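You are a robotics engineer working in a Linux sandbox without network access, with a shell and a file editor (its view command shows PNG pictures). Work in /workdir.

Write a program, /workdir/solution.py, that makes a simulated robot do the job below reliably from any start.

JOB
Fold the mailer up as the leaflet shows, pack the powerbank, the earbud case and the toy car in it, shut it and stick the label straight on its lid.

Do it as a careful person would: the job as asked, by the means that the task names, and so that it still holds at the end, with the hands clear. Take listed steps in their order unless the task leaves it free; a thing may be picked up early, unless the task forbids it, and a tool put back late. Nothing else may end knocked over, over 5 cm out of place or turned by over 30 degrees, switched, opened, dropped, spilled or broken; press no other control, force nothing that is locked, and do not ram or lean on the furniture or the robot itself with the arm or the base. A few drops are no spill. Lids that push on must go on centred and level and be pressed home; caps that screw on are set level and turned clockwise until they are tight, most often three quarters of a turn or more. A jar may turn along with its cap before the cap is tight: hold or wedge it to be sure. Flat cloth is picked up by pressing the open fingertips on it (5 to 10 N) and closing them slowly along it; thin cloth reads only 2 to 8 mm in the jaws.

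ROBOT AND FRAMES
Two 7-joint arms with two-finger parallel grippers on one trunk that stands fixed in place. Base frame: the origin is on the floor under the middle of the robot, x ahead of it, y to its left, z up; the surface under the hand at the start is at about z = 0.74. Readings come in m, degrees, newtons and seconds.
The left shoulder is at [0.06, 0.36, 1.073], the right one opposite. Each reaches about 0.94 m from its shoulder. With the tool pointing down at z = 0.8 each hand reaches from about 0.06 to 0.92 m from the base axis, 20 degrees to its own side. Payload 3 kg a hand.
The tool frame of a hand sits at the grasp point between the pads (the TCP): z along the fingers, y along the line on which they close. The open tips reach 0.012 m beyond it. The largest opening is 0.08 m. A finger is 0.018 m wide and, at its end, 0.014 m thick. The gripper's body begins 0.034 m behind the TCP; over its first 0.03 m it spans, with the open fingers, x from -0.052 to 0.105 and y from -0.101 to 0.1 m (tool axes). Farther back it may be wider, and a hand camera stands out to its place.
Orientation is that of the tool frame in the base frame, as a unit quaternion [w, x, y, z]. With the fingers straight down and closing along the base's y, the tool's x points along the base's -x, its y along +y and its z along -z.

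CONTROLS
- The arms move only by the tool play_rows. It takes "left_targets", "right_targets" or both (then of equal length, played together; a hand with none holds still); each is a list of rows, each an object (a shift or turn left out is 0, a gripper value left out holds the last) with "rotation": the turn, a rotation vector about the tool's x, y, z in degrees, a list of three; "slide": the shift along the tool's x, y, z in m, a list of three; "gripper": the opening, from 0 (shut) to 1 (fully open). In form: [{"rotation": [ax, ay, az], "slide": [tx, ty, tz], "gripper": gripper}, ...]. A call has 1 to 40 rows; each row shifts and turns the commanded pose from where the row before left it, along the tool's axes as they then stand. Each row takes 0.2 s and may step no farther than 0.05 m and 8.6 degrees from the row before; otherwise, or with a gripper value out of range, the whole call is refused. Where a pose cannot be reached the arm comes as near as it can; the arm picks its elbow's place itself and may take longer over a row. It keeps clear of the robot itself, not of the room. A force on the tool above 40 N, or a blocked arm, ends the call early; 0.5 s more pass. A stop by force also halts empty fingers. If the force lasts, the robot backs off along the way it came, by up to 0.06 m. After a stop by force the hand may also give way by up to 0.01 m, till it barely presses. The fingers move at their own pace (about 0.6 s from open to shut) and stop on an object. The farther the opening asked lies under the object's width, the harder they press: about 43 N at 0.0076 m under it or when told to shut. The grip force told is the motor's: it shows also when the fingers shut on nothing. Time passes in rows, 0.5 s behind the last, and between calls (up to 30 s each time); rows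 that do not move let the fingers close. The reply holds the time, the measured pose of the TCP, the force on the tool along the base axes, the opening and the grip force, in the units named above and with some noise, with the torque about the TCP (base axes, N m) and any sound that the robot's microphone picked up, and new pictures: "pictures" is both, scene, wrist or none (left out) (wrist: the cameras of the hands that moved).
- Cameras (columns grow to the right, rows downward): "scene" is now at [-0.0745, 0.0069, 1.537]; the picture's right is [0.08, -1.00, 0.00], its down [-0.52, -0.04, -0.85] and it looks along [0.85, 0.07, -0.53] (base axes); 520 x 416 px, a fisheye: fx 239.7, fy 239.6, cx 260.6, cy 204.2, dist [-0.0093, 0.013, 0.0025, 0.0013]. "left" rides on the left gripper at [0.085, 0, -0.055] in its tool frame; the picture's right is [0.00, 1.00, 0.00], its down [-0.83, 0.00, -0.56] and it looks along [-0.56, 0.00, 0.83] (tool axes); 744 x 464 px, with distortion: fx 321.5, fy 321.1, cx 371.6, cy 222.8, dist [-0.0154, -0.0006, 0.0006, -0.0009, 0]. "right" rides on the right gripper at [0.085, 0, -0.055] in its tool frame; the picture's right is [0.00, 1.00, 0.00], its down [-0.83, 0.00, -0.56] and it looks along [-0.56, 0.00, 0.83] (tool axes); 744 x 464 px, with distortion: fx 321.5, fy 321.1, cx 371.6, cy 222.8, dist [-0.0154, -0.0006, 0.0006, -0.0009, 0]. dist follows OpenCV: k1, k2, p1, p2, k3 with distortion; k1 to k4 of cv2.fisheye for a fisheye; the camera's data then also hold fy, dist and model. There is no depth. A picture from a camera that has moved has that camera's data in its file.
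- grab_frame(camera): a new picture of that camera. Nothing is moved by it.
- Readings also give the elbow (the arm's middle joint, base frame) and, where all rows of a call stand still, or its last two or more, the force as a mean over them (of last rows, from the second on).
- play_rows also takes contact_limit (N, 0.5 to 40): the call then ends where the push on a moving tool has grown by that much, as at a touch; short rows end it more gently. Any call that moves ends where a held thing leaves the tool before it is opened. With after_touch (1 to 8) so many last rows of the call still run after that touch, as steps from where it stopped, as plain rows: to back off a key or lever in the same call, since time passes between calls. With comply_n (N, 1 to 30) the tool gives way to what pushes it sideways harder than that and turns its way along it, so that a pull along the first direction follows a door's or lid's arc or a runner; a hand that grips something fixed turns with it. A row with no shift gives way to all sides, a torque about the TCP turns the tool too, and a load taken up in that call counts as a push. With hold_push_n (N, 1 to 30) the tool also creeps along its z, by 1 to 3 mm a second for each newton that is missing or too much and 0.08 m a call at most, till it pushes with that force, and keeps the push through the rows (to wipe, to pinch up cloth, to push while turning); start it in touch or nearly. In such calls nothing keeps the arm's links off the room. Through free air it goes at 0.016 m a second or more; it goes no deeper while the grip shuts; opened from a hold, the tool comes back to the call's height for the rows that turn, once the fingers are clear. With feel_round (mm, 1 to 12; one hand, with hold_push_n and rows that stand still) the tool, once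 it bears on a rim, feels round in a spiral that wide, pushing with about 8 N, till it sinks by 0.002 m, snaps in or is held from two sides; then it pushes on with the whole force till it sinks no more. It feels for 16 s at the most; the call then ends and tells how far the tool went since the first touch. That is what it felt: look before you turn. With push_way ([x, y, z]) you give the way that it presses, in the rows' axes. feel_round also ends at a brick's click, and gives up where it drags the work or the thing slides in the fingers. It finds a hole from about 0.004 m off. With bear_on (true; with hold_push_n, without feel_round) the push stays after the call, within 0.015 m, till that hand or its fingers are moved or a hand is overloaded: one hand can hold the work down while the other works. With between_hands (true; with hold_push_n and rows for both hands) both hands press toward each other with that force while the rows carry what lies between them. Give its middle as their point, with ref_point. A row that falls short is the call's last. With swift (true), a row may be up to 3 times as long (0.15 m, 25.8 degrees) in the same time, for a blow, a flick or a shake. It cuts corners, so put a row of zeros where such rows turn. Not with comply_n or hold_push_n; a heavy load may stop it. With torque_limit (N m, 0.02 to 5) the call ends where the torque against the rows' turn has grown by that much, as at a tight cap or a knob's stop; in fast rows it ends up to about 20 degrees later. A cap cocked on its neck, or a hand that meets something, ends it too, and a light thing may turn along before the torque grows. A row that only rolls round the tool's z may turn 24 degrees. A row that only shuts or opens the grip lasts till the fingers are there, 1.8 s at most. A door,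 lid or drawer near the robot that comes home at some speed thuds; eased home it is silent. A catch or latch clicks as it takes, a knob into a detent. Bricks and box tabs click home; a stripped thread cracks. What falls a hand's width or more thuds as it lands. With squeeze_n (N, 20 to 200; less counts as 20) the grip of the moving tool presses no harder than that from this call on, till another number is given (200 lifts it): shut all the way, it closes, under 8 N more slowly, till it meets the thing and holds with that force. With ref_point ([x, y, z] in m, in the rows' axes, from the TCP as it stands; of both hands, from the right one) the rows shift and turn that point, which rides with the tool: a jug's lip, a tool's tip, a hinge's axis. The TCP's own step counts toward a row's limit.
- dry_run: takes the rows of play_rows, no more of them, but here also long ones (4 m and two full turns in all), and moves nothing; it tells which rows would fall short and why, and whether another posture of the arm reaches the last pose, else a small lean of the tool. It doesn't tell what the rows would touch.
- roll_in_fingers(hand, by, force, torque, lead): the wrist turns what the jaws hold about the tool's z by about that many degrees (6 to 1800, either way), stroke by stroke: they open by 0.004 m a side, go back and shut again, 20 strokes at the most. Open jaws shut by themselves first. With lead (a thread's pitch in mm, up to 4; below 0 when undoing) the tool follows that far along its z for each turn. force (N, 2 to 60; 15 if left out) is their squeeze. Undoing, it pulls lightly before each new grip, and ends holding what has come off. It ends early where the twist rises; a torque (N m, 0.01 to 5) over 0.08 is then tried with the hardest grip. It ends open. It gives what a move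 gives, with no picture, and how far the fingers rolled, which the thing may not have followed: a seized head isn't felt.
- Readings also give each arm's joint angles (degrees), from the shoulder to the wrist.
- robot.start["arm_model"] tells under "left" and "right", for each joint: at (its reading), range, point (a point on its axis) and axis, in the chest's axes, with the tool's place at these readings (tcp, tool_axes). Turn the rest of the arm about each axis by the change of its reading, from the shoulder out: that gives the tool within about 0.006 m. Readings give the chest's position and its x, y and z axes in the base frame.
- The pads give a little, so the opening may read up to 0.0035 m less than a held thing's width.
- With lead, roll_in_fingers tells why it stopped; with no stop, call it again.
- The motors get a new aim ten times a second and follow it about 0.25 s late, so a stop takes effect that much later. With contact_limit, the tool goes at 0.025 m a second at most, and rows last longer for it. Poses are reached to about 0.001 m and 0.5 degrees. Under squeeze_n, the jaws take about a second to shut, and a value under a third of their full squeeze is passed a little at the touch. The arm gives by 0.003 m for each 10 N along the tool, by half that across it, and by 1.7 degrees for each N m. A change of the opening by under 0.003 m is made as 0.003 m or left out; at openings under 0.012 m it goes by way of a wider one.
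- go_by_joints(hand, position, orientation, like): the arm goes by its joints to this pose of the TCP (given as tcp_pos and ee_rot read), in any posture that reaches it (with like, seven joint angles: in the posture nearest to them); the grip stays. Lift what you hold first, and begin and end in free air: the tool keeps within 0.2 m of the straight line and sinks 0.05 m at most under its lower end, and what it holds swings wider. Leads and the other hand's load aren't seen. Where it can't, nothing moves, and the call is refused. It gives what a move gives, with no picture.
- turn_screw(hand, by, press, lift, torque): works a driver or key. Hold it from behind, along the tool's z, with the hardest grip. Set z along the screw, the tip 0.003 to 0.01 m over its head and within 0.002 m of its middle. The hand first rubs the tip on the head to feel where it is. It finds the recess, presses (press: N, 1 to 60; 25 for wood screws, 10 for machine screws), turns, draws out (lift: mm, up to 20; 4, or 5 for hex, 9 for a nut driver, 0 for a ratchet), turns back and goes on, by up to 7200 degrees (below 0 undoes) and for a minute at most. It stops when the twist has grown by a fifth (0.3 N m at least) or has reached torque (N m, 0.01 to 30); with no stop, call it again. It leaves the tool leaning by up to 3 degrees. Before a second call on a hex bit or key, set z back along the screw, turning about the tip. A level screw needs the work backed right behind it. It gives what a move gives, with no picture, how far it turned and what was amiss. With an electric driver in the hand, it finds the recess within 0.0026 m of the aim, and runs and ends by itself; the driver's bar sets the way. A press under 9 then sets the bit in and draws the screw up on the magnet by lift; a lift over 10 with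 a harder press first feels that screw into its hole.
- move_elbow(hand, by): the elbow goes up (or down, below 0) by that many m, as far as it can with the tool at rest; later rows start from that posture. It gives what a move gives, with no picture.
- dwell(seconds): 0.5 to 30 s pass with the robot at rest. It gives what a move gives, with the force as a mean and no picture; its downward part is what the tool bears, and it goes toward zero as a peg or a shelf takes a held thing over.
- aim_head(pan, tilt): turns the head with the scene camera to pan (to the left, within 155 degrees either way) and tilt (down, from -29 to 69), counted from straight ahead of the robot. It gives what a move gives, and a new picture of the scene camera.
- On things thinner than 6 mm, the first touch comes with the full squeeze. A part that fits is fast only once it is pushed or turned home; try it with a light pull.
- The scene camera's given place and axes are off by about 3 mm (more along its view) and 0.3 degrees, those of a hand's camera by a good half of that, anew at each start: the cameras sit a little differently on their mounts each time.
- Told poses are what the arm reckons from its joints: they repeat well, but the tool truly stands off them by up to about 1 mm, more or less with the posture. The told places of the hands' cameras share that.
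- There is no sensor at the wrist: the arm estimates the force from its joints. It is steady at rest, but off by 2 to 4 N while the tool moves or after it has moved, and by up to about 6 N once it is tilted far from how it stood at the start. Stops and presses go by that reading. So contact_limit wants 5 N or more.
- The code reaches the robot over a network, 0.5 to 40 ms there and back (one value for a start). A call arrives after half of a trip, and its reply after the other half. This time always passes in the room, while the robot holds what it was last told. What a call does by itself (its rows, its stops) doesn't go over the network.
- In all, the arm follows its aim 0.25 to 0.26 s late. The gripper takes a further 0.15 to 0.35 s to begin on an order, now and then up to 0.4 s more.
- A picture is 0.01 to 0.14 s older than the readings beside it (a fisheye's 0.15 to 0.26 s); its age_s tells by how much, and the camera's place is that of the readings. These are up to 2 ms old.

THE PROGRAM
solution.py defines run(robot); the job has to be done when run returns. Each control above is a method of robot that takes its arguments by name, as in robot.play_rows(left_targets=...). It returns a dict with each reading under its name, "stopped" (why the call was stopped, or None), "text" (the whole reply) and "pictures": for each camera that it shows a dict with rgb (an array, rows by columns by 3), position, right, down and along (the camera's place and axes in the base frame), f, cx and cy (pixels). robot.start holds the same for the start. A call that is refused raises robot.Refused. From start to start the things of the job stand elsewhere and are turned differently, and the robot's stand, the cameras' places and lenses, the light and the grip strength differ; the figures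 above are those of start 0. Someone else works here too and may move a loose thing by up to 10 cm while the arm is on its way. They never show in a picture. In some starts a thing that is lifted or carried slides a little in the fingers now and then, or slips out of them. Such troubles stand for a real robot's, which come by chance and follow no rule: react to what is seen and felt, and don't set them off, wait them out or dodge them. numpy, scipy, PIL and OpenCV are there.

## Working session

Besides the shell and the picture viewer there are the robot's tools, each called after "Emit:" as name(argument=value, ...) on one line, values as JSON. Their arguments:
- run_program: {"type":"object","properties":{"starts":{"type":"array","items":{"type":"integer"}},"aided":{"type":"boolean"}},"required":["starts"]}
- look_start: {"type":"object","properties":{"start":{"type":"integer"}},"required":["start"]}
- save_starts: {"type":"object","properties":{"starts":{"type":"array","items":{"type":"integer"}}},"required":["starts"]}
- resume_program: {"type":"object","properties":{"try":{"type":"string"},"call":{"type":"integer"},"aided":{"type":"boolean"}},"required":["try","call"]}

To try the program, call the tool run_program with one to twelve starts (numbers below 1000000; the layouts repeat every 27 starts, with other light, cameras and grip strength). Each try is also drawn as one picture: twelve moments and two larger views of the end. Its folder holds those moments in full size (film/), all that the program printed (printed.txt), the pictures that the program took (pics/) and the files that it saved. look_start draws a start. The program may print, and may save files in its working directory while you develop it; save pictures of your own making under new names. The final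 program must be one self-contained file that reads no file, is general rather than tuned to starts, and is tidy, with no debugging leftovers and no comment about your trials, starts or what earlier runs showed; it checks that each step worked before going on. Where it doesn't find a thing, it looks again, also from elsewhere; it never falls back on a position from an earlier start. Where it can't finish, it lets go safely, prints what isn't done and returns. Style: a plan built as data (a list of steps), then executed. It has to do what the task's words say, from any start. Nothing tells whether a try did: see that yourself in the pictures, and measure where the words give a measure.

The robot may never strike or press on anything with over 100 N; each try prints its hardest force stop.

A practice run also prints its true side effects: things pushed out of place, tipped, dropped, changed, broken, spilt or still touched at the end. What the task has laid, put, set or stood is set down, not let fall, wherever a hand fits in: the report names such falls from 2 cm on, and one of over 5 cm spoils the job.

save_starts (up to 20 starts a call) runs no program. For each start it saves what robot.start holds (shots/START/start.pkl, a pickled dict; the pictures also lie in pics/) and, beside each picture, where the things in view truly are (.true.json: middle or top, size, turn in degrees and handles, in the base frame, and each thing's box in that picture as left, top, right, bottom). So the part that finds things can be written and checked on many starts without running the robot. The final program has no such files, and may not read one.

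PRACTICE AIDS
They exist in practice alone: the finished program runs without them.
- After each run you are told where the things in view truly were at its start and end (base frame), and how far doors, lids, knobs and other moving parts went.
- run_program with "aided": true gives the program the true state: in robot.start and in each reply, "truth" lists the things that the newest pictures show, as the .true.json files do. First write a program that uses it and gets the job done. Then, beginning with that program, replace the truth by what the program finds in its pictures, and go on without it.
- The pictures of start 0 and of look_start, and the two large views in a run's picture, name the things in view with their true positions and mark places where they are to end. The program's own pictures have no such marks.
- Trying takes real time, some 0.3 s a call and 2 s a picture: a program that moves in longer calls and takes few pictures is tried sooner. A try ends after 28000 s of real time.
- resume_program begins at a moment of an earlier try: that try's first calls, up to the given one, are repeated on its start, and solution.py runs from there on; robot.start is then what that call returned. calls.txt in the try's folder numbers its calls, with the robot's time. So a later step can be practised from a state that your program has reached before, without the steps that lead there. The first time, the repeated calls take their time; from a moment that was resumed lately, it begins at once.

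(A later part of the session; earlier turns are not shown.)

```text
truly, at the start (base frame, m): mailer middle [0.576, -0.048, 0.741], turned -89.0 degrees; powerbank middle [0.841, 0.239, 0.75], turned 125.0 degrees; mailer inside top [0.58, -0.048, 0.743], turned -89.0 degrees; earbud case middle [0.83, 0.375, 0.751], turned -156.0 degrees; toy car middle [0.583, 0.295, 0.752], turned 51.0 degrees; label middle [0.713, -0.383, 0.815], turned -96.0 degrees; mailer right inner wall middle [0.579, -0.252, 0.741], turned to 0.0 degrees (shut 90.0, open 0.0); mailer right wall top middle [0.578, -0.218, 0.741], turned to 0.0 degrees (shut 90.0, open 0.0); mailer right outer wall middle [0.578, -0.183, 0.741], turned to -0.0 degrees (shut 90.0, open 0.0); mailer right front ear middle [0.489, -0.176, 0.741], turned to -0.0 degrees (shut 90.0, open 0.0); mailer left inner wall middle [0.572, 0.156, 0.741], turned to 0.0 degrees (shut 90.0, open 0.0); mailer right back ear middle [0.667, -0.173, 0.741], turned to 0.0 degrees (shut 90.0, open 0.0); mailer left wall top middle [0.573, 0.122, 0.741], turned to 0.0 degrees (shut 90.0, open 0.0); mailer left outer wall middle [0.573, 0.087, 0.741], turned to -0.0 degrees (shut 90.0, open 0.0); label feeder middle [0.752, -0.387, 0.777], turned -96.0 degrees; mailer left back ear middle [0.663, 0.079, 0.741], turned to 0.0 degrees (shut 90.0, open 0.0)
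truly, at the end (base frame, m): label middle [0.527, 0.022, 0.804], turned -90.0 degrees; mailer right wall top middle [0.525, -0.077, 0.805], turned to 80.6 degrees (shut 90.0, open 0.0); mailer left wall top middle [0.525, 0.123, 0.805], turned to 82.8 degrees (shut 90.0, open 0.0); mailer right outer wall middle [0.525, -0.081, 0.773], turned to 89.6 degrees (shut 90.0, open 0.0); mailer left outer wall middle [0.525, 0.126, 0.773], turned to 89.6 degrees (shut 90.0, open 0.0); mailer right lid wing middle [0.526, -0.07, 0.779], turned to 89.1 degrees (shut 90.0, open 0.0); mailer right inner wall middle [0.525, -0.074, 0.775], turned to 98.7 degrees (shut 90.0, open 0.0); mailer left lid wing middle [0.526, 0.115, 0.779], turned to 89.0 degrees (shut 90.0, open 0.0); mailer left inner wall middle [0.525, 0.119, 0.774], turned to 96.5 degrees (shut 90.0, open 0.0); mailer lid middle [0.526, 0.023, 0.802], turned to 91.5 degrees (shut 90.0, open 0.0); mailer front wall middle [0.466, 0.023, 0.773], turned to 89.4 degrees (shut 90.0, open 0.0); mailer tuck flap middle [0.469, 0.023, 0.772], turned to 88.1 degrees (shut 90.0, open 0.0); mailer back wall middle [0.584, 0.023, 0.773], turned to 90.8 degrees (shut 90.0, open 0.0); label feeder middle [0.752, -0.387, 0.777], turned -96.0 degrees
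truly, parts that move: mailer right inner wall turns from 90 (shut) to 0 (open) degrees: 0 at the start, 0 to 110.7 on the way, 98.7 at the end; mailer right wall top turns from 90 (shut) to 0 (open) degrees: 0 at the start, -0.2 to 91.3 on the way, 80.6 at the end; mailer right outer wall turns from 90 (shut) to 0 (open) degrees: -0 at the start, -0 to 90.8 on the way, 89.6 at the end; mailer right front ear turns from 90 (shut) to 0 (open) degrees: -0 at the start, -1.9 to 172 on the way, 89.5 at the end; mailer left inner wall turns from 90 (shut) to 0 (open) degrees: 0 at the start, 0 to 107.9 on the way, 96.5 at the end; mailer right back ear turns from 90 (shut) to 0 (open) degrees: 0 at the start, -3.8 to 171.7 on the way, 89.5 at the end; mailer left wall top turns from 90 (shut) to 0 (open) degrees: 0 at the start, -0.2 to 98 on the way, 82.8 at the end; mailer left outer wall turns from 90 (shut) to 0 (open) degrees: -0 at the start, -0 to 90.4 on the way, 89.6 at the end

start 6: the program ran to its end; ended at 872 s after 425 calls; force stops 1, the hardest at 40 N; side effects: none; picture: runs/068_start6/film.png
truly, at the start (base frame, m): mailer middle [0.398, 0.025, 0.741], turned -104.0 degrees; powerbank middle [0.587, 0.256, 0.75], turned -151.0 degrees; mailer inside top [0.401, 0.024, 0.743], turned -104.0 degrees; earbud case middle [0.635, 0.358, 0.751], turned 3.0 degrees; toy car middle [0.448, 0.348, 0.752], turned -25.0 degrees; label middle [0.597, -0.2, 0.815], turned -106.0 degrees; mailer right back ear middle [0.454, -0.119, 0.741], turned to 0.0 degrees (shut 90.0, open 0.0); mailer back wall middle [0.486, 0.003, 0.741], turned to -0.0 degrees (shut 90.0, open 0.0); mailer right lid wing middle [0.544, -0.13, 0.741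], turned to 0.0 degrees (shut 90.0, open 0.0); mailer lid middle [0.572, -0.018, 0.741], turned to -0.0 degrees (shut 90.0, open 0.0); mailer right outer wall middle [0.365, -0.106, 0.741], turned to -0.0 degrees (shut 90.0, open 0.0); mailer right wall top middle [0.356, -0.14, 0.741], turned to 0.0 degrees (shut 90.0, open 0.0); mailer left inner wall middle [0.447, 0.223, 0.741], turned to 0.0 degrees (shut 90.0, open 0.0); label feeder middle [0.635, -0.211, 0.777], turned -106.0 degrees; mailer right inner wall middle [0.348, -0.173, 0.741], turned to 0.0 degrees (shut 90.0, open 0.0); mailer left wall top middle [0.439, 0.19, 0.741], turned to 0.0 degrees (shut 90.0, open 0.0)
truly, at the end (base frame, m): label middle [0.53, 0.195, 0.804], turned -90.0 degrees; mailer left wall top middle [0.529, 0.295, 0.805], turned to 81.4 degrees (shut 90.0, open 0.0); mailer right wall top middle [0.529, 0.094, 0.805], turned to 80.1 degrees (shut 90.0, open 0.0); mailer left outer wall middle [0.529, 0.298, 0.773], turned to 89.6 degrees (shut 90.0, open 0.0); mailer right outer wall middle [0.529, 0.091, 0.773], turned to 89.6 degrees (shut 90.0, open 0.0); mailer left lid wing middle [0.53, 0.287, 0.779], turned to 89.1 degrees (shut 90.0, open 0.0); mailer left inner wall middle [0.529, 0.291, 0.775], turned to 97.8 degrees (shut 90.0, open 0.0); mailer right inner wall middle [0.529, 0.098, 0.775], turned to 99.1 degrees (shut 90.0, open 0.0); mailer lid middle [0.53, 0.195, 0.802], turned to 91.5 degrees (shut 90.0, open 0.0); mailer front wall middle [0.47, 0.195, 0.773], turned to 89.4 degrees (shut 90.0, open 0.0); mailer tuck flap middle [0.473, 0.195, 0.772], turned to 88.1 degrees (shut 90.0, open 0.0); label feeder middle [0.636, -0.211, 0.777], turned -106.0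 degrees; mailer back wall middle [0.587, 0.194, 0.773], turned to 90.8 degrees (shut 90.0, open 0.0)
truly, parts that move: mailer right back ear turns from 90 (shut) to 0 (open) degrees: 0 at the start, -3.9 to 170.9 on the way, 89.5 at the end; mailer back wall turns from 90 (shut) to 0 (open) degrees: -0 at the start, -0 to 91.2 on the way, 90.8 at the end; mailer right lid wing turns from 90 (shut) to 0 (open) degrees: 0 at the start, 0 to 101.6 on the way, 89.1 at the end; mailer lid turns from 90 (shut) to 0 (open) degrees: -0 at the start, -0.9 to 91.5 on the way, 91.5 at the end; mailer right outer wall turns from 90 (shut) to 0 (open) degrees: -0 at the start, -0 to 90.5 on the way, 89.6 at the end; mailer right wall top turns from 90 (shut) to 0 (open) degrees: 0 at the start, -0.2 to 92.8 on the way, 80.1 at the end; mailer left inner wall turns from 90 (shut) to 0 (open) degrees: 0 at the start, 0 to 109.7 on the way, 97.8 at the end; mailer right inner wall turns from 90 (shut) to 0 (open) degrees: 0 at the start, 0 to 110.9 on the way, 99.1 at the end

start 10: the program ran to its end; ended at 887 s after 439 calls; force stops 0; side effects: none; picture: runs/068_start10/film.png
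truly, at the start (base frame, m): mailer middle [0.504, 0.121, 0.741], turned -104.0 degrees; powerbank middle [0.598, 0.392, 0.75], turned -81.0 degrees; mailer inside top [0.508, 0.12, 0.743], turned -104.0 degrees; earbud case middle [0.735, 0.274, 0.751], turned 173.0 degrees; toy car middle [0.436, 0.345, 0.752], turned -172.0 degrees; label middle [0.698, -0.248, 0.815], turned -114.0 degrees; mailer right wall top middle [0.462, -0.044, 0.741], turned to 0.0 degrees (shut 90.0, open 0.0); mailer right inner wall middle [0.454, -0.077, 0.741], turned to 0.0 degrees (shut 90.0, open 0.0); mailer right outer wall middle [0.471, -0.01, 0.741], turned to -0.0 degrees (shut 90.0, open 0.0); mailer right back ear middle [0.559, -0.024, 0.741], turned to 0.0 degrees (shut 90.0, open 0.0); mailer right front ear middle [0.386, 0.021, 0.741], turned to -0.0 degrees (shut 90.0, open 0.0); mailer right lid wing middle [0.65, -0.036, 0.741], turned to 0.0 degrees (shut 90.0, open 0.0); mailer back wall middle [0.592, 0.098, 0.741], turned to -0.0 degrees (shut 90.0, open 0.0); mailer front wall middle [0.417, 0.143, 0.741], turned to 0.0 degrees (shut 90.0, open 0.0); mailer left inner wall middle [0.554, 0.319, 0.741], turned to 0.0 degrees (shut 90.0, open 0.0); mailer left wall top middle [0.546, 0.285, 0.741], turned to 0.0 degrees (shut 90.0, open 0.0)
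truly, at the end (base frame, m): label middle [0.533, 0.068, 0.804], turned -89.0 degrees; mailer left wall top middle [0.53, 0.169, 0.805], turned to 85.7 degrees (shut 90.0, open 0.0); mailer right wall top middle [0.534, -0.031, 0.805], turned to 78.9 degrees (shut 90.0, open 0.0); mailer left outer wall middle [0.53, 0.173, 0.773], turned to 89.6 degrees (shut 90.0, open 0.0); mailer right outer wall middle [0.534, -0.034, 0.773], turned to 89.7 degrees (shut 90.0, open 0.0); mailer left lid wing middle [0.531, 0.162, 0.779], turned to 89.0 degrees (shut 90.0, open 0.0); mailer right inner wall middle [0.533, -0.027, 0.775], turned to 100.4 degrees (shut 90.0, open 0.0); mailer left inner wall middle [0.53, 0.166, 0.774], turned to 93.6 degrees (shut 90.0, open 0.0); mailer lid middle [0.532, 0.069, 0.802], turned to 91.5 degrees (shut 90.0, open 0.0); mailer front wall middle [0.472, 0.068, 0.773], turned to 89.4 degrees (shut 90.0, open 0.0); mailer tuck flap middle [0.475, 0.068, 0.772], turned to 88.1 degrees (shut 90.0, open 0.0); mailer back wall middle [0.59, 0.07, 0.773], turned to 90.8 degrees (shut 90.0, open 0.0); label feeder middle [0.734, -0.264, 0.777], turned -114.0 degrees
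truly, parts that move: mailer right wall top turns from 90 (shut) to 0 (open) degrees: 0 at the start, -0.2 to 85.7 on the way, 78.9 at the end; mailer right inner wall turns from 90 (shut) to 0 (open) degrees: 0 at the start, 0 to 110.5 on the way, 100.4 at the end; mailer right outer wall turns from 90 (shut) to 0 (open) degrees: -0 at the start, -0 to 90.9 on the way, 89.7 at the end; mailer right back ear turns from 90 (shut) to 0 (open) degrees: 0 at the start, -4 to 170.9 on the way, 89.5 at the end; mailer right front ear turns from 90 (shut) to 0 (open) degrees: -0 at the start, -3.6 to 172 on the way, 89.5 at the end; mailer right lid wing turns from 90 (shut) to 0 (open) degrees: 0 at the start, 0 to 105.2 on the way, 89.1 at the end; mailer back wall turns from 90 (shut) to 0 (open) degrees: -0 at the start, -0 to 91.2 on the way, 90.8 at the end; mailer front wall turns from 90 (shut) to 0 (open) degrees: 0 at the start, -1.3 to 138.3 on the way, 89.4 at the end

start 11: the program ran to its end; ended at 881 s after 432 calls; force stops 0; side effects: none; picture: runs/068_start11/film.png
truly, at the start (base frame, m): mailer middle [0.513, -0.135, 0.741], turned -108.0 degrees; powerbank middle [0.64, 0.17, 0.75], turned -104.0 degrees; mailer inside top [0.517, -0.137, 0.743], turned -108.0 degrees; earbud case middle [0.723, 0.086, 0.751], turned 174.0 degrees; toy car middle [0.48, 0.304, 0.752], turned -92.0 degrees; label middle [0.711, -0.378, 0.815], turned -97.0 degrees; mailer right outer wall middle [0.471, -0.263, 0.741], turned to -0.0 degrees (shut 90.0, open 0.0); mailer right wall top middle [0.46, -0.297, 0.741], turned to 0.0 degrees (shut 90.0, open 0.0); mailer right inner wall middle [0.449, -0.329, 0.741], turned to 0.0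 degrees (shut 90.0, open 0.0); mailer right front ear middle [0.389, -0.227, 0.741], turned to -0.0 degrees (shut 90.0, open 0.0); mailer right back ear middle [0.558, -0.283, 0.741], turned to 0.0 degrees (shut 90.0, open 0.0); mailer front wall middle [0.427, -0.107, 0.741], turned to 0.0 degrees (shut 90.0, open 0.0); mailer back wall middle [0.599, -0.164, 0.741], turned to -0.0 degrees (shut 90.0, open 0.0); mailer right lid wing middle [0.648, -0.301, 0.741], turned to 0.0 degrees (shut 90.0, open 0.0); mailer lid middle [0.683, -0.192, 0.741], turned to -0.0 degrees (shut 90.0, open 0.0); mailer left inner wall middle [0.577, 0.059, 0.741], turned to 0.0 degrees (shut 90.0, open 0.0)
truly, at the end (base frame, m): label middle [0.531, 0.014, 0.804], turned -91.0 degrees; mailer left wall top middle [0.53, 0.118, 0.805], turned to 82.1 degrees (shut 90.0, open 0.0); mailer right wall top middle [0.532, -0.083, 0.805], turned to 80.4 degrees (shut 90.0, open 0.0); mailer left outer wall middle [0.53, 0.121, 0.773], turned to 89.6 degrees (shut 90.0, open 0.0); mailer left lid wing middle [0.531, 0.11, 0.779], turned to 89.1 degrees (shut 90.0, open 0.0); mailer right outer wall middle [0.532, -0.086, 0.773], turned to 89.6 degrees (shut 90.0, open 0.0); mailer left inner wall middle [0.53, 0.114, 0.774], turned to 97.2 degrees (shut 90.0, open 0.0); mailer right inner wall middle [0.532, -0.079, 0.775], turned to 98.9 degrees (shut 90.0, open 0.0); mailer lid middle [0.532, 0.018, 0.802], turned to 91.5 degrees (shut 90.0, open 0.0); mailer front wall middle [0.472, 0.017, 0.773], turned to 89.4 degrees (shut 90.0, open 0.0); mailer tuck flap middle [0.475, 0.017, 0.772], turned to 88.1 degrees (shut 90.0, open 0.0); mailer back wall middle [0.59, 0.018, 0.773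], turned to 90.8 degrees (shut 90.0, open 0.0); label feeder middle [0.751, -0.383, 0.777], turned -97.0 degrees
truly, parts that move: mailer right outer wall turns from 90 (shut) to 0 (open) degrees: -0 at the start, -0 to 90.6 on the way, 89.6 at the end; mailer right wall top turns from 90 (shut) to 0 (open) degrees: 0 at the start, -0.2 to 92.4 on the way, 80.4 at the end; mailer right inner wall turns from 90 (shut) to 0 (open) degrees: 0 at the start, 0 to 111.3 on the way, 98.9 at the end; mailer right front ear turns from 90 (shut) to 0 (open) degrees: -0 at the start, -4.1 to 172 on the way, 89.5 at the end; mailer right back ear turns from 90 (shut) to 0 (open) degrees: 0 at the start, -3.9 to 171.1 on the way, 89.5 at the end; mailer front wall turns from 90 (shut) to 0 (open) degrees: 0 at the start, -0.9 to 138.8 on the way, 89.4 at the end; mailer back wall turns from 90 (shut) to 0 (open) degrees: -0 at the start, -0 to 91.2 on the way, 90.8 at the end; mailer right lid wing turns from 90 (shut) to 0 (open) degrees: 0 at the start, 0 to 104.3 on the way, 89.1 at the end

start 12: the program ran to its end; ended at 821 s after 394 calls; force stops 0; side effects: none; picture: runs/068_start12/film.png
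truly, at the start (base frame, m): mailer middle [0.566, 0.11, 0.741], turned -120.0 degrees; powerbank middle [0.67, 0.43, 0.75], turned 80.0 degrees; mailer inside top [0.569, 0.108, 0.743], turned -120.0 degrees; earbud case middle [0.593, 0.4, 0.751], turned 70.0 degrees; toy car middle [0.744, 0.388, 0.752], turned 107.0 degrees; label middle [0.72, -0.298, 0.815], turned -58.0 degrees; mailer right wall top middle [0.481, -0.038, 0.741], turned to 0.0 degrees (shut 90.0, open 0.0); mailer right inner wall middle [0.464, -0.067, 0.741], turned to 0.0 degrees (shut 90.0, open 0.0); mailer right outer wall middle [0.498, -0.007, 0.741], turned to -0.0 degrees (shut 90.0, open 0.0); mailer right back ear middle [0.58, -0.044, 0.741], turned to 0.0 degrees (shut 90.0, open 0.0); mailer right front ear middle [0.425, 0.045, 0.741], turned to -0.0 degrees (shut 90.0, open 0.0); mailer left front ear middle [0.551, 0.263, 0.741], turned to -0.0 degrees (shut 90.0, open 0.0); mailer right lid wing middle [0.664, -0.08, 0.741], turned to 0.0 degrees (shut 90.0, open 0.0); mailer front wall middle [0.487, 0.155, 0.741], turned to 0.0 degrees (shut 90.0, open 0.0); mailer back wall middle [0.644, 0.064, 0.741], turned to -0.0 degrees (shut 90.0, open 0.0); mailer left wall top middle [0.65, 0.257, 0.741], turned to 0.0 degrees (shut 90.0, open 0.0)
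truly, at the end (base frame, m): label middle [0.526, 0.018, 0.804], turned -90.0 degrees; mailer left wall top middle [0.525, 0.121, 0.805], turned to 82.4 degrees (shut 90.0, open 0.0); mailer right wall top middle [0.526, -0.08, 0.805], turned to 80.7 degrees (shut 90.0, open 0.0); mailer left outer wall middle [0.525, 0.124, 0.773], turned to 89.6 degrees (shut 90.0, open 0.0); mailer right outer wall middle [0.526, -0.083, 0.773], turned to 89.6 degrees (shut 90.0, open 0.0); mailer left lid wing middle [0.526, 0.113, 0.779], turned to 89.0 degrees (shut 90.0, open 0.0); mailer left inner wall middle [0.525, 0.117, 0.774], turned to 96.9 degrees (shut 90.0, open 0.0); mailer right inner wall middle [0.526, -0.076, 0.775], turned to 98.6 degrees (shut 90.0, open 0.0); mailer lid middle [0.526, 0.021, 0.802], turned to 91.5 degrees (shut 90.0, open 0.0); mailer front wall middle [0.466, 0.02, 0.773], turned to 89.4 degrees (shut 90.0, open 0.0); mailer tuck flap middle [0.469, 0.02, 0.772], turned to 88.1 degrees (shut 90.0, open 0.0); mailer back wall middle [0.584, 0.021, 0.773], turned to 90.8 degrees (shut 90.0, open 0.0); label feeder middle [0.754, -0.277, 0.777], turned -58.0 degrees
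truly, parts that move: mailer right wall top turns from 90 (shut) to 0 (open) degrees: 0 at the start, -0.2 to 93.2 on the way, 80.7 at the end; mailer right inner wall turns from 90 (shut) to 0 (open) degrees: 0 at the start, 0 to 110.4 on the way, 98.6 at the end; mailer right outer wall turns from 90 (shut) to 0 (open) degrees: -0 at the start, -0 to 90.6 on the way, 89.6 at the end; mailer right back ear turns from 90 (shut) to 0 (open) degrees: 0 at the start, -3.6 to 171.6 on the way, 89.5 at the end; mailer right front ear turns from 90 (shut) to 0 (open) degrees: -0 at the start, -3.2 to 172 on the way, 89.5 at the end; mailer left front ear turns from 90 (shut) to 0 (open) degrees: -0 at the start, -3.3 to 172 on the way, 89.5 at the end; mailer right lid wing turns from 90 (shut) to 0 (open) degrees: 0 at the start, 0 to 101.6 on the way, 89.1 at the end; mailer front wall turns from 90 (shut) to 0 (open) degrees: 0 at the start, -0.4 to 138.1 on the way, 89.4 at the end

start 13: the program ran to its end; ended at 863 s after 426 calls; force stops 1, the hardest at 40 N; side effects: none; picture: runs/068_start13/film.png
truly, at the start (base frame, m): mailer middle [0.369, -0.09, 0.741], turned -94.0 degrees; powerbank middle [0.446, 0.317, 0.75], turned 5.0 degrees; mailer inside top [0.373, -0.091, 0.743], turned -94.0 degrees; earbud case middle [0.542, 0.144, 0.751], turned 127.0 degrees; toy car middle [0.335, 0.209, 0.752], turned -81.0 degrees; label middle [0.612, -0.365, 0.815], turned -122.0 degrees; label feeder middle [0.646, -0.386, 0.777], turned -122.0 degrees; mailer right lid wing middle [0.539, -0.219, 0.741], turned to 0.0 degrees (shut 90.0, open 0.0); mailer right back ear middle [0.448, -0.223, 0.741], turned to 0.0 degrees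 (shut 90.0, open 0.0); mailer tuck flap middle [0.633, -0.111, 0.741], turned to -0.0 degrees (shut 90.0, open 0.0); mailer lid middle [0.548, -0.104, 0.741], turned to -0.0 degrees (shut 90.0, open 0.0); mailer left inner wall middle [0.384, 0.113, 0.741], turned to 0.0 degrees (shut 90.0, open 0.0); mailer left back ear middle [0.467, 0.029, 0.741], turned to 0.0 degrees (shut 90.0, open 0.0); mailer left wall top middle [0.382, 0.079, 0.741], turned to 0.0 degrees (shut 90.0, open 0.0); mailer left lid wing middle [0.557, 0.011, 0.741], turned to 0.0 degrees (shut 90.0, open 0.0); leaflet middle [0.898, -0.128, 0.873], turned -96.0 degrees
truly, at the end (base frame, m): label middle [0.529, 0.017, 0.804], turned -89.0 degrees; mailer left wall top middle [0.525, 0.12, 0.805], turned to 87.8 degrees (shut 90.0, open 0.0); mailer right wall top middle [0.532, -0.08, 0.805], turned to 84.3 degrees (shut 90.0, open 0.0); mailer left outer wall middle [0.525, 0.123, 0.773], turned to 89.6 degrees (shut 90.0, open 0.0); mailer right outer wall middle [0.532, -0.084, 0.773], turned to 89.6 degrees (shut 90.0, open 0.0); mailer left lid wing middle [0.526, 0.112, 0.779], turned to 89.0 degrees (shut 90.0, open 0.0); mailer right lid wing middle [0.533, -0.073, 0.779], turned to 89.0 degrees (shut 90.0, open 0.0); mailer left inner wall middle [0.525, 0.116, 0.774], turned to 91.6 degrees (shut 90.0, open 0.0); mailer right inner wall middle [0.532, -0.077, 0.774], turned to 95.0 degrees (shut 90.0, open 0.0); mailer lid middle [0.529, 0.02, 0.802], turned to 91.5 degrees (shut 90.0, open 0.0); mailer front wall middle [0.469, 0.018, 0.773], turned to 89.4 degrees (shut 90.0, open 0.0); mailer tuck flap middle [0.473, 0.018, 0.772], turned to 88.1 degrees (shut 90.0, open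 0.0); mailer back wall middle [0.587, 0.022, 0.773], turned to 90.8 degrees (shut 90.0, open 0.0); label feeder middle [0.646, -0.386, 0.777], turned -122.0 degrees; leaflet middle [0.898, -0.128, 0.873], turned -96.0 degrees
truly, parts that move: mailer right lid wing turns from 90 (shut) to 0 (open) degrees: 0 at the start, 0 to 106.2 on the way, 89 at the end; mailer right back ear turns from 90 (shut) to 0 (open) degrees: 0 at the start, -3.7 to 171.7 on the way, 89.5 at the end; mailer tuck flap turns from 90 (shut) to 0 (open) degrees: -0 at the start, -0 to 111.3 on the way, 88.1 at the end; mailer lid turns from 90 (shut) to 0 (open) degrees: -0 at the start, -0.8 to 91.5 on the way, 91.5 at the end; mailer left inner wall turns from 90 (shut) to 0 (open) degrees: 0 at the start, 0 to 108.7 on the way, 91.6 at the end; mailer left back ear turns from 90 (shut) to 0 (open) degrees: 0 at the start, -1.2 to 172 on the way, 89.5 at the end; mailer left wall top turns from 90 (shut) to 0 (open) degrees: 0 at the start, -0.2 to 98.1 on the way, 87.8 at the end; mailer left lid wing turns from 90 (shut) to 0 (open) degrees: 0 at the start, 0 to 106.7 on the way, 89 at the end

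start 14: the program ran to its end; ended at 866 s after 422 calls; force stops 0; side effects: none; picture: runs/068_start14/film.png
truly, at the start (base frame, m): mailer middle [0.555, -0.126, 0.741], turned -93.0 degrees; powerbank middle [0.656, 0.181, 0.75], turned 166.0 degrees; mailer inside top [0.559, -0.126, 0.743], turned -93.0 degrees; earbud case middle [0.546, 0.195, 0.751], turned -164.0 degrees; toy car middle [0.781, 0.211, 0.752], turned -21.0 degrees; label middle [0.721, -0.424, 0.815], turned -85.0 degrees; mailer right outer wall middle [0.547, -0.261, 0.741], turned to -0.0 degrees (shut 90.0, open 0.0); mailer right wall top middle [0.545, -0.296, 0.741], turned to 0.0 degrees (shut 90.0, open 0.0); mailer right front ear middle [0.458, -0.247, 0.741], turned to -0.0 degrees (shut 90.0, open 0.0); mailer right inner wall middle [0.543, -0.33, 0.741], turned to 0.0 degrees (shut 90.0, open 0.0); mailer right back ear middle [0.636, -0.257, 0.741], turned to 0.0 degrees (shut 90.0, open 0.0); mailer left inner wall middle [0.567, 0.078, 0.741], turned to 0.0 degrees (shut 90.0, open 0.0); mailer front wall middle [0.465, -0.121, 0.741], turned to 0.0 degrees (shut 90.0, open 0.0); mailer back wall middle [0.645, -0.131, 0.741], turned to -0.0 degrees (shut 90.0, open 0.0); mailer left wall top middle [0.565, 0.044, 0.741], turned to 0.0 degrees (shut 90.0, open 0.0); mailer right lid wing middle [0.728, -0.252, 0.741], turned to 0.0 degrees (shut 90.0, open 0.0)
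truly, at the end (base frame, m): label middle [0.529, 0.016, 0.804], turned -89.0 degrees; mailer left wall top middle [0.526, 0.118, 0.805], turned to 87.8 degrees (shut 90.0, open 0.0); mailer right wall top middle [0.529, -0.082, 0.805], turned to 80.1 degrees (shut 90.0, open 0.0); mailer left outer wall middle [0.526, 0.122, 0.773], turned to 89.6 degrees (shut 90.0, open 0.0); mailer left lid wing middle [0.527, 0.111, 0.779], turned to 89.0 degrees (shut 90.0, open 0.0); mailer right outer wall middle [0.529, -0.085, 0.773], turned to 89.6 degrees (shut 90.0, open 0.0); mailer left inner wall middle [0.526, 0.115, 0.774], turned to 91.5 degrees (shut 90.0, open 0.0); mailer right lid wing middle [0.53, -0.074, 0.779], turned to 89.1 degrees (shut 90.0, open 0.0); mailer right inner wall middle [0.529, -0.078, 0.775], turned to 99.1 degrees (shut 90.0, open 0.0); mailer lid middle [0.529, 0.018, 0.802], turned to 91.5 degrees (shut 90.0, open 0.0); mailer front wall middle [0.469, 0.017, 0.773], turned to 89.4 degrees (shut 90.0, open 0.0); mailer tuck flap middle [0.472, 0.017, 0.772], turned to 88.1 degrees (shut 90.0, open 0.0); mailer back wall middle [0.586, 0.019, 0.773], turned to 90.8 degrees (shut 90.0, open 0.0); label feeder middle [0.76, -0.42, 0.777], turned -85.0 degrees
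truly, parts that move: mailer right outer wall turns from 90 (shut) to 0 (open) degrees: -0 at the start, -0.1 to 91 on the way, 89.6 at the end; mailer right wall top turns from 90 (shut) to 0 (open) degrees: 0 at the start, -0.2 to 88.6 on the way, 80.1 at the end; mailer right front ear turns from 90 (shut) to 0 (open) degrees: -0 at the start, -2.8 to 172 on the way, 89.5 at the end; mailer right inner wall turns from 90 (shut) to 0 (open) degrees: 0 at the start, 0 to 110.6 on the way, 99.1 at the end; mailer right back ear turns from 90 (shut) to 0 (open) degrees: 0 at the start, -4 to 171.6 on the way, 89.5 at the end; mailer left inner wall turns from 90 (shut) to 0 (open) degrees: 0 at the start, 0 to 108.1 on the way, 91.5 at the end; mailer front wall turns from 90 (shut) to 0 (open) degrees: 0 at the start, -1 to 137.6 on the way, 89.4 at the end; mailer back wall turns from 90 (shut) to 0 (open) degrees: -0 at the start, -0 to 91.2 on the way, 90.8 at the end

start 15: the program ran to its end; ended at 852 s after 419 calls; force stops 0; side effects: none; picture: runs/068_start15/film.png
truly, at the start (base frame, m): mailer middle [0.479, -0.049, 0.741], turned -102.0 degrees; powerbank middle [0.394, 0.412, 0.75], turned 177.0 degrees; mailer inside top [0.483, -0.049, 0.743], turned -102.0 degrees; earbud case middle [0.407, 0.277, 0.751], turned 147.0 degrees; toy car middle [0.523, 0.359, 0.752], turned -167.0 degrees; label middle [0.573, -0.382, 0.815], turned -81.0 degrees; mailer right lid wing middle [0.632, -0.198, 0.741], turned to 0.0 degrees (shut 90.0, open 0.0); mailer right back ear middle [0.541, -0.19, 0.741], turned to 0.0 degrees (shut 90.0, open 0.0); label feeder middle [0.613, -0.376, 0.777], turned -81.0 degrees; mailer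 lid middle [0.655, -0.085, 0.741], turned to -0.0 degrees (shut 90.0, open 0.0); mailer back wall middle [0.568, -0.067, 0.741], turned to -0.0 degrees (shut 90.0, open 0.0); mailer right outer wall middle [0.452, -0.181, 0.741], turned to -0.0 degrees (shut 90.0, open 0.0); mailer right wall top middle [0.445, -0.215, 0.741], turned to 0.0 degrees (shut 90.0, open 0.0); mailer right inner wall middle [0.438, -0.249, 0.741], turned to 0.0 degrees (shut 90.0, open 0.0); mailer left inner wall middle [0.52, 0.151, 0.741], turned to 0.0 degrees (shut 90.0, open 0.0); mailer tuck flap middle [0.738, -0.102, 0.741], turned to -0.0 degrees (shut 90.0, open 0.0)
truly, at the end (base frame, m): label middle [0.523, 0.025, 0.804], turned -91.0 degrees; mailer left wall top middle [0.523, 0.127, 0.805], turned to 84.1 degrees (shut 90.0, open 0.0); mailer right wall top middle [0.521, -0.073, 0.805], turned to 83.0 degrees (shut 90.0, open 0.0); mailer left outer wall middle [0.523, 0.13, 0.773], turned to 89.6 degrees (shut 90.0, open 0.0); mailer left lid wing middle [0.524, 0.119, 0.779], turned to 89.0 degrees (shut 90.0, open 0.0); mailer right outer wall middle [0.521, -0.077, 0.773], turned to 89.6 degrees (shut 90.0, open 0.0); mailer left inner wall middle [0.523, 0.123, 0.774], turned to 95.3 degrees (shut 90.0, open 0.0); mailer right lid wing middle [0.522, -0.066, 0.779], turned to 89.0 degrees (shut 90.0, open 0.0); mailer right inner wall middle [0.521, -0.07, 0.774], turned to 96.3 degrees (shut 90.0, open 0.0); mailer lid middle [0.523, 0.027, 0.802], turned to 91.5 degrees (shut 90.0, open 0.0); label feeder middle [0.613, -0.376, 0.777], turned -81.0 degrees; mailer front wall middle [0.463, 0.027, 0.773], turned to 89.4 degrees (shut 90.0, open 0.0); mailer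 tuck flap middle [0.466, 0.027, 0.772], turned to 88.1 degrees (shut 90.0, open 0.0); mailer back wall middle [0.581, 0.026, 0.773], turned to 90.8 degrees (shut 90.0, open 0.0)
truly, parts that move: mailer right lid wing turns from 90 (shut) to 0 (open) degrees: 0 at the start, 0 to 103.9 on the way, 89 at the end; mailer right back ear turns from 90 (shut) to 0 (open) degrees: 0 at the start, -3.7 to 171.6 on the way, 89.5 at the end; mailer lid turns from 90 (shut) to 0 (open) degrees: -0 at the start, -0.6 to 91.5 on the way, 91.5 at the end; mailer back wall turns from 90 (shut) to 0 (open) degrees: -0 at the start, -0 to 91.2 on the way, 90.8 at the end; mailer right outer wall turns from 90 (shut) to 0 (open) degrees: -0 at the start, -0 to 90.7 on the way, 89.6 at the end; mailer right wall top turns from 90 (shut) to 0 (open) degrees: 0 at the start, -0.2 to 91.9 on the way, 83 at the end; mailer right inner wall turns from 90 (shut) to 0 (open) degrees: 0 at the start, 0 to 109.5 on the way, 96.3 at the end; mailer left inner wall turns from 90 (shut) to 0 (open) degrees: 0 at the start, 0 to 108.7 on the way, 95.3 at the end

start 17: the program ran to its end; ended at 811 s after 396 calls; force stops 0; side effects: none; picture: runs/068_start17/film.png
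truly, at the start (base frame, m): mailer middle [0.547, 0.103, 0.741], turned -93.0 degrees; powerbank middle [0.774, 0.409, 0.75], turned 143.0 degrees; mailer inside top [0.551, 0.103, 0.743], turned -93.0 degrees; earbud case middle [0.535, 0.465, 0.751], turned 170.0 degrees; toy car middle [0.615, 0.373, 0.752], turned -25.0 degrees; label middle [0.685, -0.296, 0.815], turned -111.0 degrees; mailer left front ear middle [0.463, 0.233, 0.741], turned to -0.0 degrees (shut 90.0, open 0.0); mailer left inner wall middle [0.556, 0.307, 0.741], turned to 0.0 degrees (shut 90.0, open 0.0); mailer left wall top middle [0.554, 0.273, 0.741], turned to 0.0 degrees (shut 90.0, open 0.0); mailer right inner wall middle [0.538, -0.101, 0.741], turned to 0.0 degrees (shut 90.0, open 0.0); mailer right wall top middle [0.539, -0.066, 0.741], turned to 0.0 degrees (shut 90.0, open 0.0); mailer left outer wall middle [0.553, 0.238, 0.741], turned to -0.0 degrees (shut 90.0, open 0.0); mailer right outer wall middle [0.541, -0.032, 0.741], turned to -0.0 degrees (shut 90.0, open 0.0); mailer right front ear middle [0.452, -0.019, 0.741], turned to -0.0 degrees (shut 90.0, open 0.0); mailer right back ear middle [0.63, -0.027, 0.741], turned to 0.0 degrees (shut 90.0, open 0.0); mailer front wall middle [0.456, 0.107, 0.741], turned to 0.0 degrees (shut 90.0, open 0.0)
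truly, at the end (base frame, m): label middle [0.534, 0.028, 0.804], turned -87.0 degrees; mailer left wall top middle [0.525, 0.13, 0.805], turned to 82.6 degrees (shut 90.0, open 0.0); mailer right wall top middle [0.534, -0.07, 0.805], turned to 79.6 degrees (shut 90.0, open 0.0); mailer left outer wall middle [0.524, 0.133, 0.773], turned to 89.6 degrees (shut 90.0, open 0.0); mailer left lid wing middle [0.526, 0.122, 0.779], turned to 89.0 degrees (shut 90.0, open 0.0); mailer left inner wall middle [0.525, 0.126, 0.774], turned to 96.7 degrees (shut 90.0, open 0.0); mailer right outer wall middle [0.534, -0.073, 0.773], turned to 89.6 degrees (shut 90.0, open 0.0); mailer right inner wall middle [0.534, -0.066, 0.775], turned to 99.6 degrees (shut 90.0, open 0.0); mailer lid middle [0.53, 0.03, 0.802], turned to 91.5 degrees (shut 90.0, open 0.0); mailer front wall middle [0.47, 0.027, 0.773], turned to 89.4 degrees (shut 90.0, open 0.0); mailer tuck flap middle [0.473, 0.027, 0.772], turned to 88.1 degrees (shut 90.0, open 0.0); mailer back wall middle [0.588, 0.033, 0.773], turned to 90.8 degrees (shut 90.0, open 0.0); label feeder middle [0.723, -0.31, 0.777], turned -111.0 degrees
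truly, parts that move: mailer left front ear turns from 90 (shut) to 0 (open) degrees: -0 at the start, -3.1 to 172 on the way, 89.5 at the end; mailer left inner wall turns from 90 (shut) to 0 (open) degrees: 0 at the start, 0 to 107.9 on the way, 96.7 at the end; mailer left wall top turns from 90 (shut) to 0 (open) degrees: 0 at the start, -0.2 to 98.1 on the way, 82.6 at the end; mailer right inner wall turns from 90 (shut) to 0 (open) degrees: 0 at the start, 0 to 111.8 on the way, 99.6 at the end; mailer right wall top turns from 90 (shut) to 0 (open) degrees: 0 at the start, -0.2 to 89.3 on the way, 79.6 at the end; mailer left outer wall turns from 90 (shut) to 0 (open) degrees: -0 at the start, -0 to 90.4 on the way, 89.6 at the end; mailer right outer wall turns from 90 (shut) to 0 (open) degrees: -0 at the start, -0 to 90.6 on the way, 89.6 at the end; mailer right front ear turns from 90 (shut) to 0 (open) degrees: -0 at the start, -3.1 to 172 on the way, 89.5 at the end
```

```bash
cd /workdir && ./sum 2>&1 | cut -c1-260 | head -80
```

```text
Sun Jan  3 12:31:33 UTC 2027
## 068_start0 | press the label on call 405 t828 | err [ 0.5 -0.6] [1.6 1.3 0.7] q 0.81 
  [pack the toy car call ] ! 300 ['row 1 (left hand): passed its limit at 40 N ]
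## 068_start10 | press the label on call 422 t860 | err [ 0.4 -0.2] [1.1 1.3 0.6] q 0.77 
  [lift the front wall ca] TROUBLE call 87 the front wall stands at 0 degrees [('check', 1681)] r [219.    3.1 201.9] l [218.5   7.2 201.9]
## 068_start11 | press the label on call 416 t856 | err [ 0.6 -0.3] [1.1 1.4 0.7] q 0.65 
## 068_start12 | press the label on call 378 t795 | err [ 0.1 -0.7] [1.  2.9 0.5] q 0.65 
## 068_start13 | press the label on call 410 t838 | err [0.1 0.2] [1.1 1.6 0.3] q 0.8 
  [lay the blank square a] ! 47 ['row 28 (right hand): passed its limit at 40 N ]
## 068_start14 | press the label on call 406 t841 | err [-0.1 -0.3] [1.  1.9 0.9] q 0.72 
## 068_start15 | press the label on call 403 t826 | err [-0.1 -0.2] [0.7 2.3 0.5] q 0.75 
## 068_start17 | press the label on call 380 t786 | err [ 1.  -0.4] [1.8 2.6 0.6] q 0.7 
  [pack the toy car call ] ! 279 ["row 7 (left hand): changed by as much as was askeds line, as far along as the tool got"]
  [shut the lid call 331 ] ! 337 ['row 1 (right hand): the held thing left the tool]
## 068_start2 | press the label on call 378 t800 | err [-0.8  0.6] [1.7 3.2 0.6] q 0.76 
## 068_start4 | press the label on call 403 t844 | err [ 0.5 -0.6] [1.2 1.7 0.8] q 0.81 
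## 068_start6 | press the label on call 409 t847 | err [-0.1 -0.3] [0.7 1.6 0.6] q 0.8 
  [clear the work area ca] ! 20 ['row 1 (left hand): passed its limit at 40 N ]
## 068_start8 | press the label on call 429 t886 | err [ 0.1 -0.3] [1.5 1.4 0.5] q 0.81 
  [shut the lid call 376 ] ! 383 ["row 15 (right hand): changed by as much as was askeds line, as far along as the tool got"]
  [shut the lid call 376 ] ! 384 ['row 4 (right hand): the held thing left the tool]
```

View /workdir/runs/068_start17/film.png

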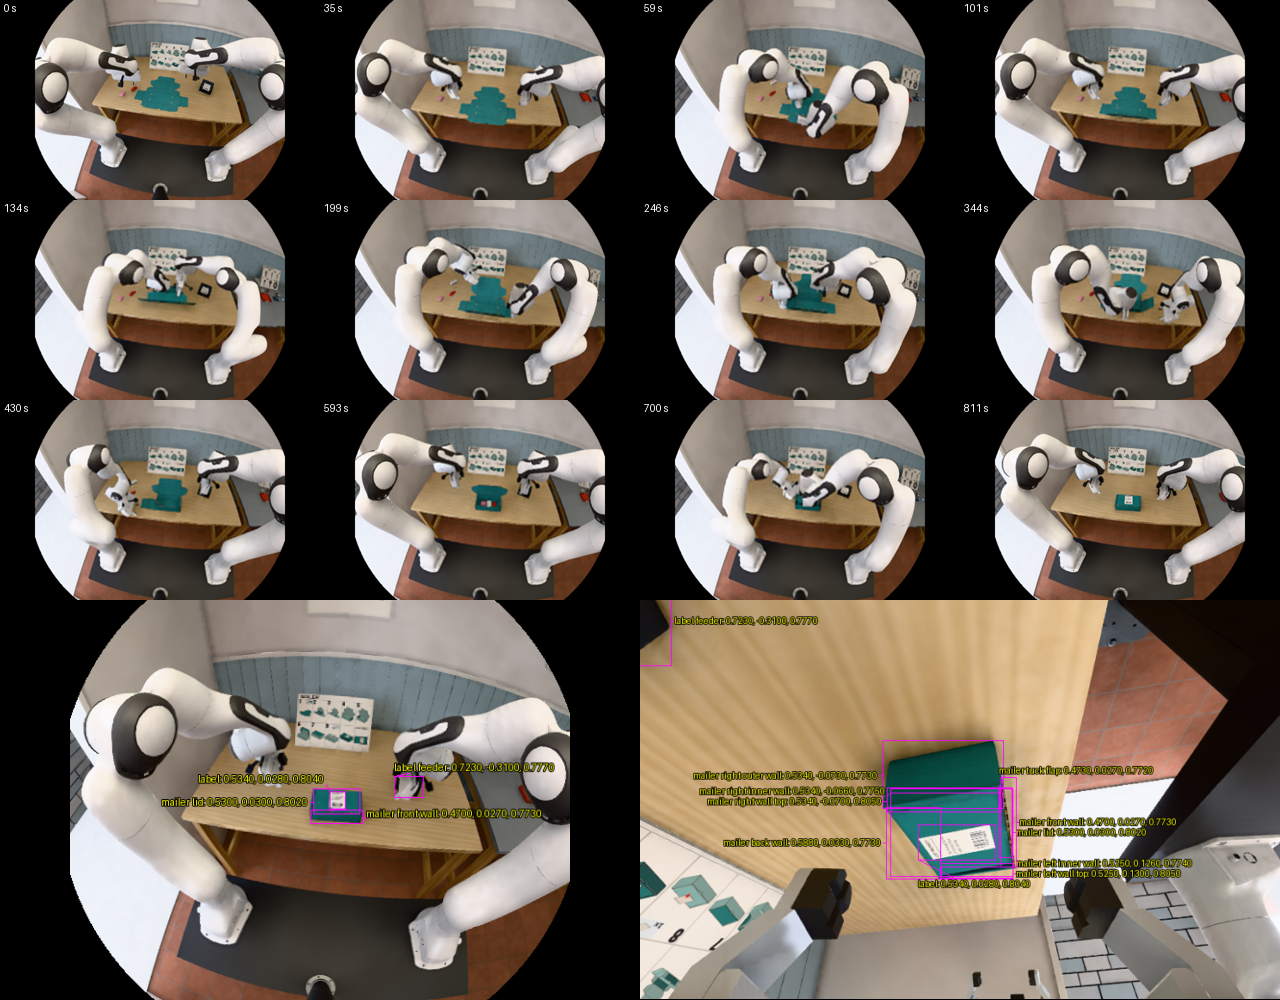

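```bash
cd /workdir && grep -n -B1 -A2 '^  !' runs/068_start0/log.txt runs/068_start6/log.txt runs/068_start17/log.txt| cut -c1-520; ./tr 068_start0 295-306; echo; ./tr 068_start6 14-26; echo; ./tr 068_start17 274-292
```

```text
runs/068_start0/log.txt-39-== roll the right wall over call 190 t379
runs/068_start0/log.txt:40:  ! 211 play_rows ['heard: click, click']
runs/068_start0/log.txt-41-    seen (515.2 127.1 -90.1) BW=86 RBE=82 LBE=90 FW=89 RFE=90 LFE=91 ROW=90 RWT=66 RIW=99 q0.90
runs/068_start0/log.txt-42-      err 0.2 0.1 -0.1 RWT-14
runs/068_start0/log.txt-43-== roll the left wall over call 219 t452
runs/068_start0/log.txt:44:  ! 233 play_rows ['heard: click, click']
runs/068_start0/log.txt-45-    seen (513.7 126.8 -90.2) BW=89 RBE=83 LBE=90 FW=98 RFE=90 LFE=91 ROW=90 RWT=65 RIW=99 LOW=89 LWT=66 LIW=99 q0.86
runs/068_start0/log.txt-46-      err 0.7 -0.2 -0.2 FW+9 RWT-15 LWT-15
--
runs/068_start0/log.txt-53-== pack the toy car call 285 t572
runs/068_start0/log.txt:54:  ! 300 play_rows ['stopped in row 1 (left hand): the force on the tool passed its limit at 40 N (the readings are from after the stop); the commanded pose is now the measured one']
runs/068_start0/log.txt-55-    seen (513.7 124.3 -90.2) BW=89 RBE=83 LBE=83 FW=98 RFE=91 LFE=89 ROW=90 RWT=62 RIW=99 LOW=89 LWT=62 LIW=99 q0.87
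runs/068_start0/log.txt-56-      err 0.7 -0.7 -0.2 FW+8 RWT-18 LWT-18
--
runs/068_start6/log.txt-3-== clear the work area call 3 t3
runs/068_start6/log.txt:4:  ! 20 play_rows ['stopped in row 1 (left hand): the force on the tool passed its limit at 40 N (the readings are from after the stop); the commanded pose is now the measured one']
runs/068_start6/log.txt-5-    seen (399.2 24.3 -104.2)  q0.90
runs/068_start6/log.txt-6-      err 1.2 -0.7 -0.2
--
runs/068_start6/log.txt-40-== roll the right wall over call 206 t408
runs/068_start6/log.txt:41:  ! 227 play_rows ['heard: click, click']
runs/068_start6/log.txt-42-    seen (521.6 194.4 -90.1) BW=86 RBE=81 LBE=90 FW=89 RFE=90 LFE=91 ROW=90 RWT=66 RIW=99 q0.91
runs/068_start6/log.txt-43-      err -0.4 0.4 -0.1 RBE-8 RWT-14
runs/068_start6/log.txt-44-== roll the left wall over call 235 t481
runs/068_start6/log.txt:45:  ! 249 play_rows ['heard: click, click']
runs/068_start6/log.txt-46-    seen (518.8 194.0 -90.1) BW=89 RBE=83 LBE=90 FW=97 RFE=90 LFE=89 ROW=90 RWT=65 RIW=99 LOW=90 LWT=65 LIW=99 q0.82
runs/068_start6/log.txt-47-      err -0.2 -1.0 -0.1 FW+9 RWT-15 LWT-16
--
runs/068_start17/log.txt-41-== roll the right wall over call 173 t352
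runs/068_start17/log.txt:42:  ! 194 play_rows ['heard: click, click']
runs/068_start17/log.txt-43-    seen (525.2 27.2 -89.3) BW=87 RBE=82 LBE=89 FW=89 RFE=90 LFE=91 ROW=90 RWT=66 RIW=99 q0.92
runs/068_start17/log.txt-44-      err 1.2 0.2 -0.3 RWT-14
runs/068_start17/log.txt-45-== roll the left wall over call 202 t424
runs/068_start17/log.txt:46:  ! 216 play_rows ['heard: click, click']
runs/068_start17/log.txt-47-    seen (523.8 26.5 -88.9) BW=89 RBE=85 LBE=89 FW=96 RFE=90 LFE=90 ROW=90 RWT=65 RIW=99 LOW=89 LWT=65 LIW=99 q0.88
runs/068_start17/log.txt-48-      err 0.8 -0.5 0.1 FW+8 RWT-15 LWT-18
--
runs/068_start17/log.txt-55-== pack the toy car call 265 t540
runs/068_start17/log.txt:56:  ! 279 play_rows ["stopped in row 7 (left hand): the force on the tool changed by as much as was asked; the commanded pose now lies on the row's line, as far along as the tool got"]
runs/068_start17/log.txt-57-    seen (524.1 26.9 -89.0) BW=89 RBE=84 LBE=89 FW=96 RFE=90 LFE=91 ROW=90 RWT=62 RIW=99 LOW=90 LWT=61 LIW=99 q0.83
runs/068_start17/log.txt-58-      err 1.1 -0.1 -0.0 FW+7 RWT-18 LWT-21
--
runs/068_start17/log.txt-71-== shut the lid call 331 t682
runs/068_start17/log.txt:72:  ! 337 play_rows ['stopped in row 1 (right hand): the held thing left the tool; the commanded pose is now the measured one']
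runs/068_start17/log.txt-73-    seen (530.1 30.9 -87.2) BW=93 RBE=84 LBE=89 FW=96 RFE=89 LFE=92 L=92 TF=88 RLW=82 ROW=91 RWT=63 RIW=99 LLW=77 LOW=92 LWT=62 LIW=99 q0.84
runs/068_start17/log.txt-74-      err 1.1 0.9 -0.2 FW+7 RLW-7 RWT-17 LLW-12 LWT-20
# 068_start0
295 L[500.0 414.9 119.9] f[0 -0 0] w27 R[513.6 -173.4 261.6] f[-1 1 -1] w80
296 L[498.0 78.9 120.1] f[-1 1 0] w27 R[513.3 -173.4 261.8] f[-0 0 -0] w80
297 L[514.5 78.4 99.9] f[-1 1 -2] w27 R[513.4 -173.7 261.9] f[0 0 -1] w80
298 L[514.5 79.5 55.1] f[-2 0 -0] w27 R[513.0 -173.5 261.9] f[-0 1 -1] w80
299 L[514.6 78.9 36.2] f[-2 1 -2] w27 R[513.2 -173.5 261.9] f[0 1 -0] w80
300 L[514.6 78.6 36.1] f[-1 2 -0] w37 R[513.3 -173.6 261.9] f[0 2 -1] w80
301 L[514.5 78.8 36.3] f[-0 2 -1] w37 R[512.2 -173.7 261.9] f[-0 2 -1] w80
302 L[514.2 81.0 37.6] f[0 1 -1] w33 R[512.2 -173.7 261.9] f[-0 2 -1] w80
303 L[514.2 81.0 37.6] f[0 2 -1] w33 R[512.2 -173.7 261.9] f[0 2 -1] w80
304 L[514.3 80.9 122.3] f[-1 -0 1] w33 R[512.2 -173.7 261.8] f[0 2 -1] w80
305 L[500.4 80.3 211.6] f[-1 -0 -0] w80 R[512.2 -173.7 261.8] f[-0 1 -0] w80

# 068_start6
14 L[715.4 507.9 23.4] f[-0 0 0] w50 R[480.5 -358.6 431.6] f[-1 -0 -0] w80
15 L[714.9 507.9 122.2] f[-2 -0 -2] w50 R[480.6 -358.5 431.6] f[-1 -0 -0] w80
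16 L[453.3 357.8 87.3] f[-1 0 -1] w80 R[480.9 -358.9 431.5] f[-1 -0 -0] w80
18 L[449.3 348.9 48.7] f[-2 0 0] w43 R[480.5 -358.9 431.8] f[-1 -1 -1] w80
19 L[449.0 349.1 21.3] f[-1 0 -2] w43 R[480.6 -358.9 431.8] f[-1 -1 -1] w80
20 L[449.3 348.8 22.0] f[-1 -0 -0] w37 R[480.6 -358.9 431.8] f[-1 -1 -0] w80
21 L[448.7 348.9 21.4] f[-0 1 1] w27 R[480.1 -361.0 431.8] f[-2 -0 -0] w80
22 L[449.5 349.1 21.5] f[-3 -0 4] w27 R[480.0 -361.0 431.8] f[-2 -0 -0] w80
23 L[449.8 349.2 21.5] f[-2 0 4] w27 R[480.0 -360.9 431.9] f[-2 -0 -0] w80
24 L[449.7 349.2 32.6] f[-1 1 -1] w27 R[480.1 -360.9 431.8] f[-2 -0 -0] w80
25 L[449.4 349.1 59.5] f[-1 2 -2] w27 R[480.3 -360.8 431.8] f[-1 0 -0] w80
26 L[452.1 595.9 60.0] f[0 -1 -0] w27 R[480.0 -360.9 431.8] f[1 -2 0] w80

# 068_start17
274 L[613.5 372.7 119.4] f[1 1 -2] w28 R[530.0 -272.8 261.5] f[-0 1 3] w80
275 L[503.1 315.8 119.8] f[1 0 -1] w28 R[530.0 -272.7 261.4] f[0 -1 2] w80
276 L[510.0 -20.5 118.7] f[1 1 0] w28 R[529.9 -272.8 261.6] f[1 -0 2] w80
277 L[526.0 -20.4 99.3] f[1 0 -2] w28 R[529.7 -272.7 261.6] f[0 -1 1] w80
278 L[526.2 -19.1 53.7] f[0 -1 -0] w28 R[529.8 -272.8 261.6] f[-0 1 1] w80
279 L[526.3 -19.5 36.0] f[1 -0 1] w28 R[529.9 -272.9 261.5] f[-0 1 1] w80
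280 L[526.3 -19.4 36.0] f[1 -0 1] w32 R[529.9 -272.9 261.5] f[-0 1 1] w80
281 L[526.2 -18.5 122.1] f[2 -0 -1] w32 R[530.0 -272.9 261.4] f[0 1 2] w80
282 L[512.2 -18.5 211.8] f[2 -1 -1] w80 R[529.9 -272.9 261.5] f[-1 1 2] w80
284 L[499.0 244.3 261.6] f[4 -1 -2] w80 R[498.7 -189.7 262.1] f[0 -1 3] w80
287 L[499.3 244.5 261.4] f[2 -1 -0] w80 R[588.5 -99.8 236.1] f[1 -1 2] w50
288 L[499.3 244.4 261.4] f[2 0 -0] w80 R[587.6 -49.9 220.2] f[-1 -0 4] w50
289 L[499.3 244.5 261.3] f[2 1 -0] w80 R[587.1 -49.4 220.2] f[-0 -0 2] w3
290 L[499.3 244.5 261.4] f[2 0 -0] w80 R[527.5 -51.1 169.5] f[0 1 5] w3
291 L[499.4 244.5 261.3] f[2 -1 -1] w80 R[535.2 -50.7 201.1] f[1 -0 2] w3
292 L[499.3 244.5 261.3] f[2 -1 -1] w80 R[534.6 -50.5 201.1] f[0 -0 1] w24
```

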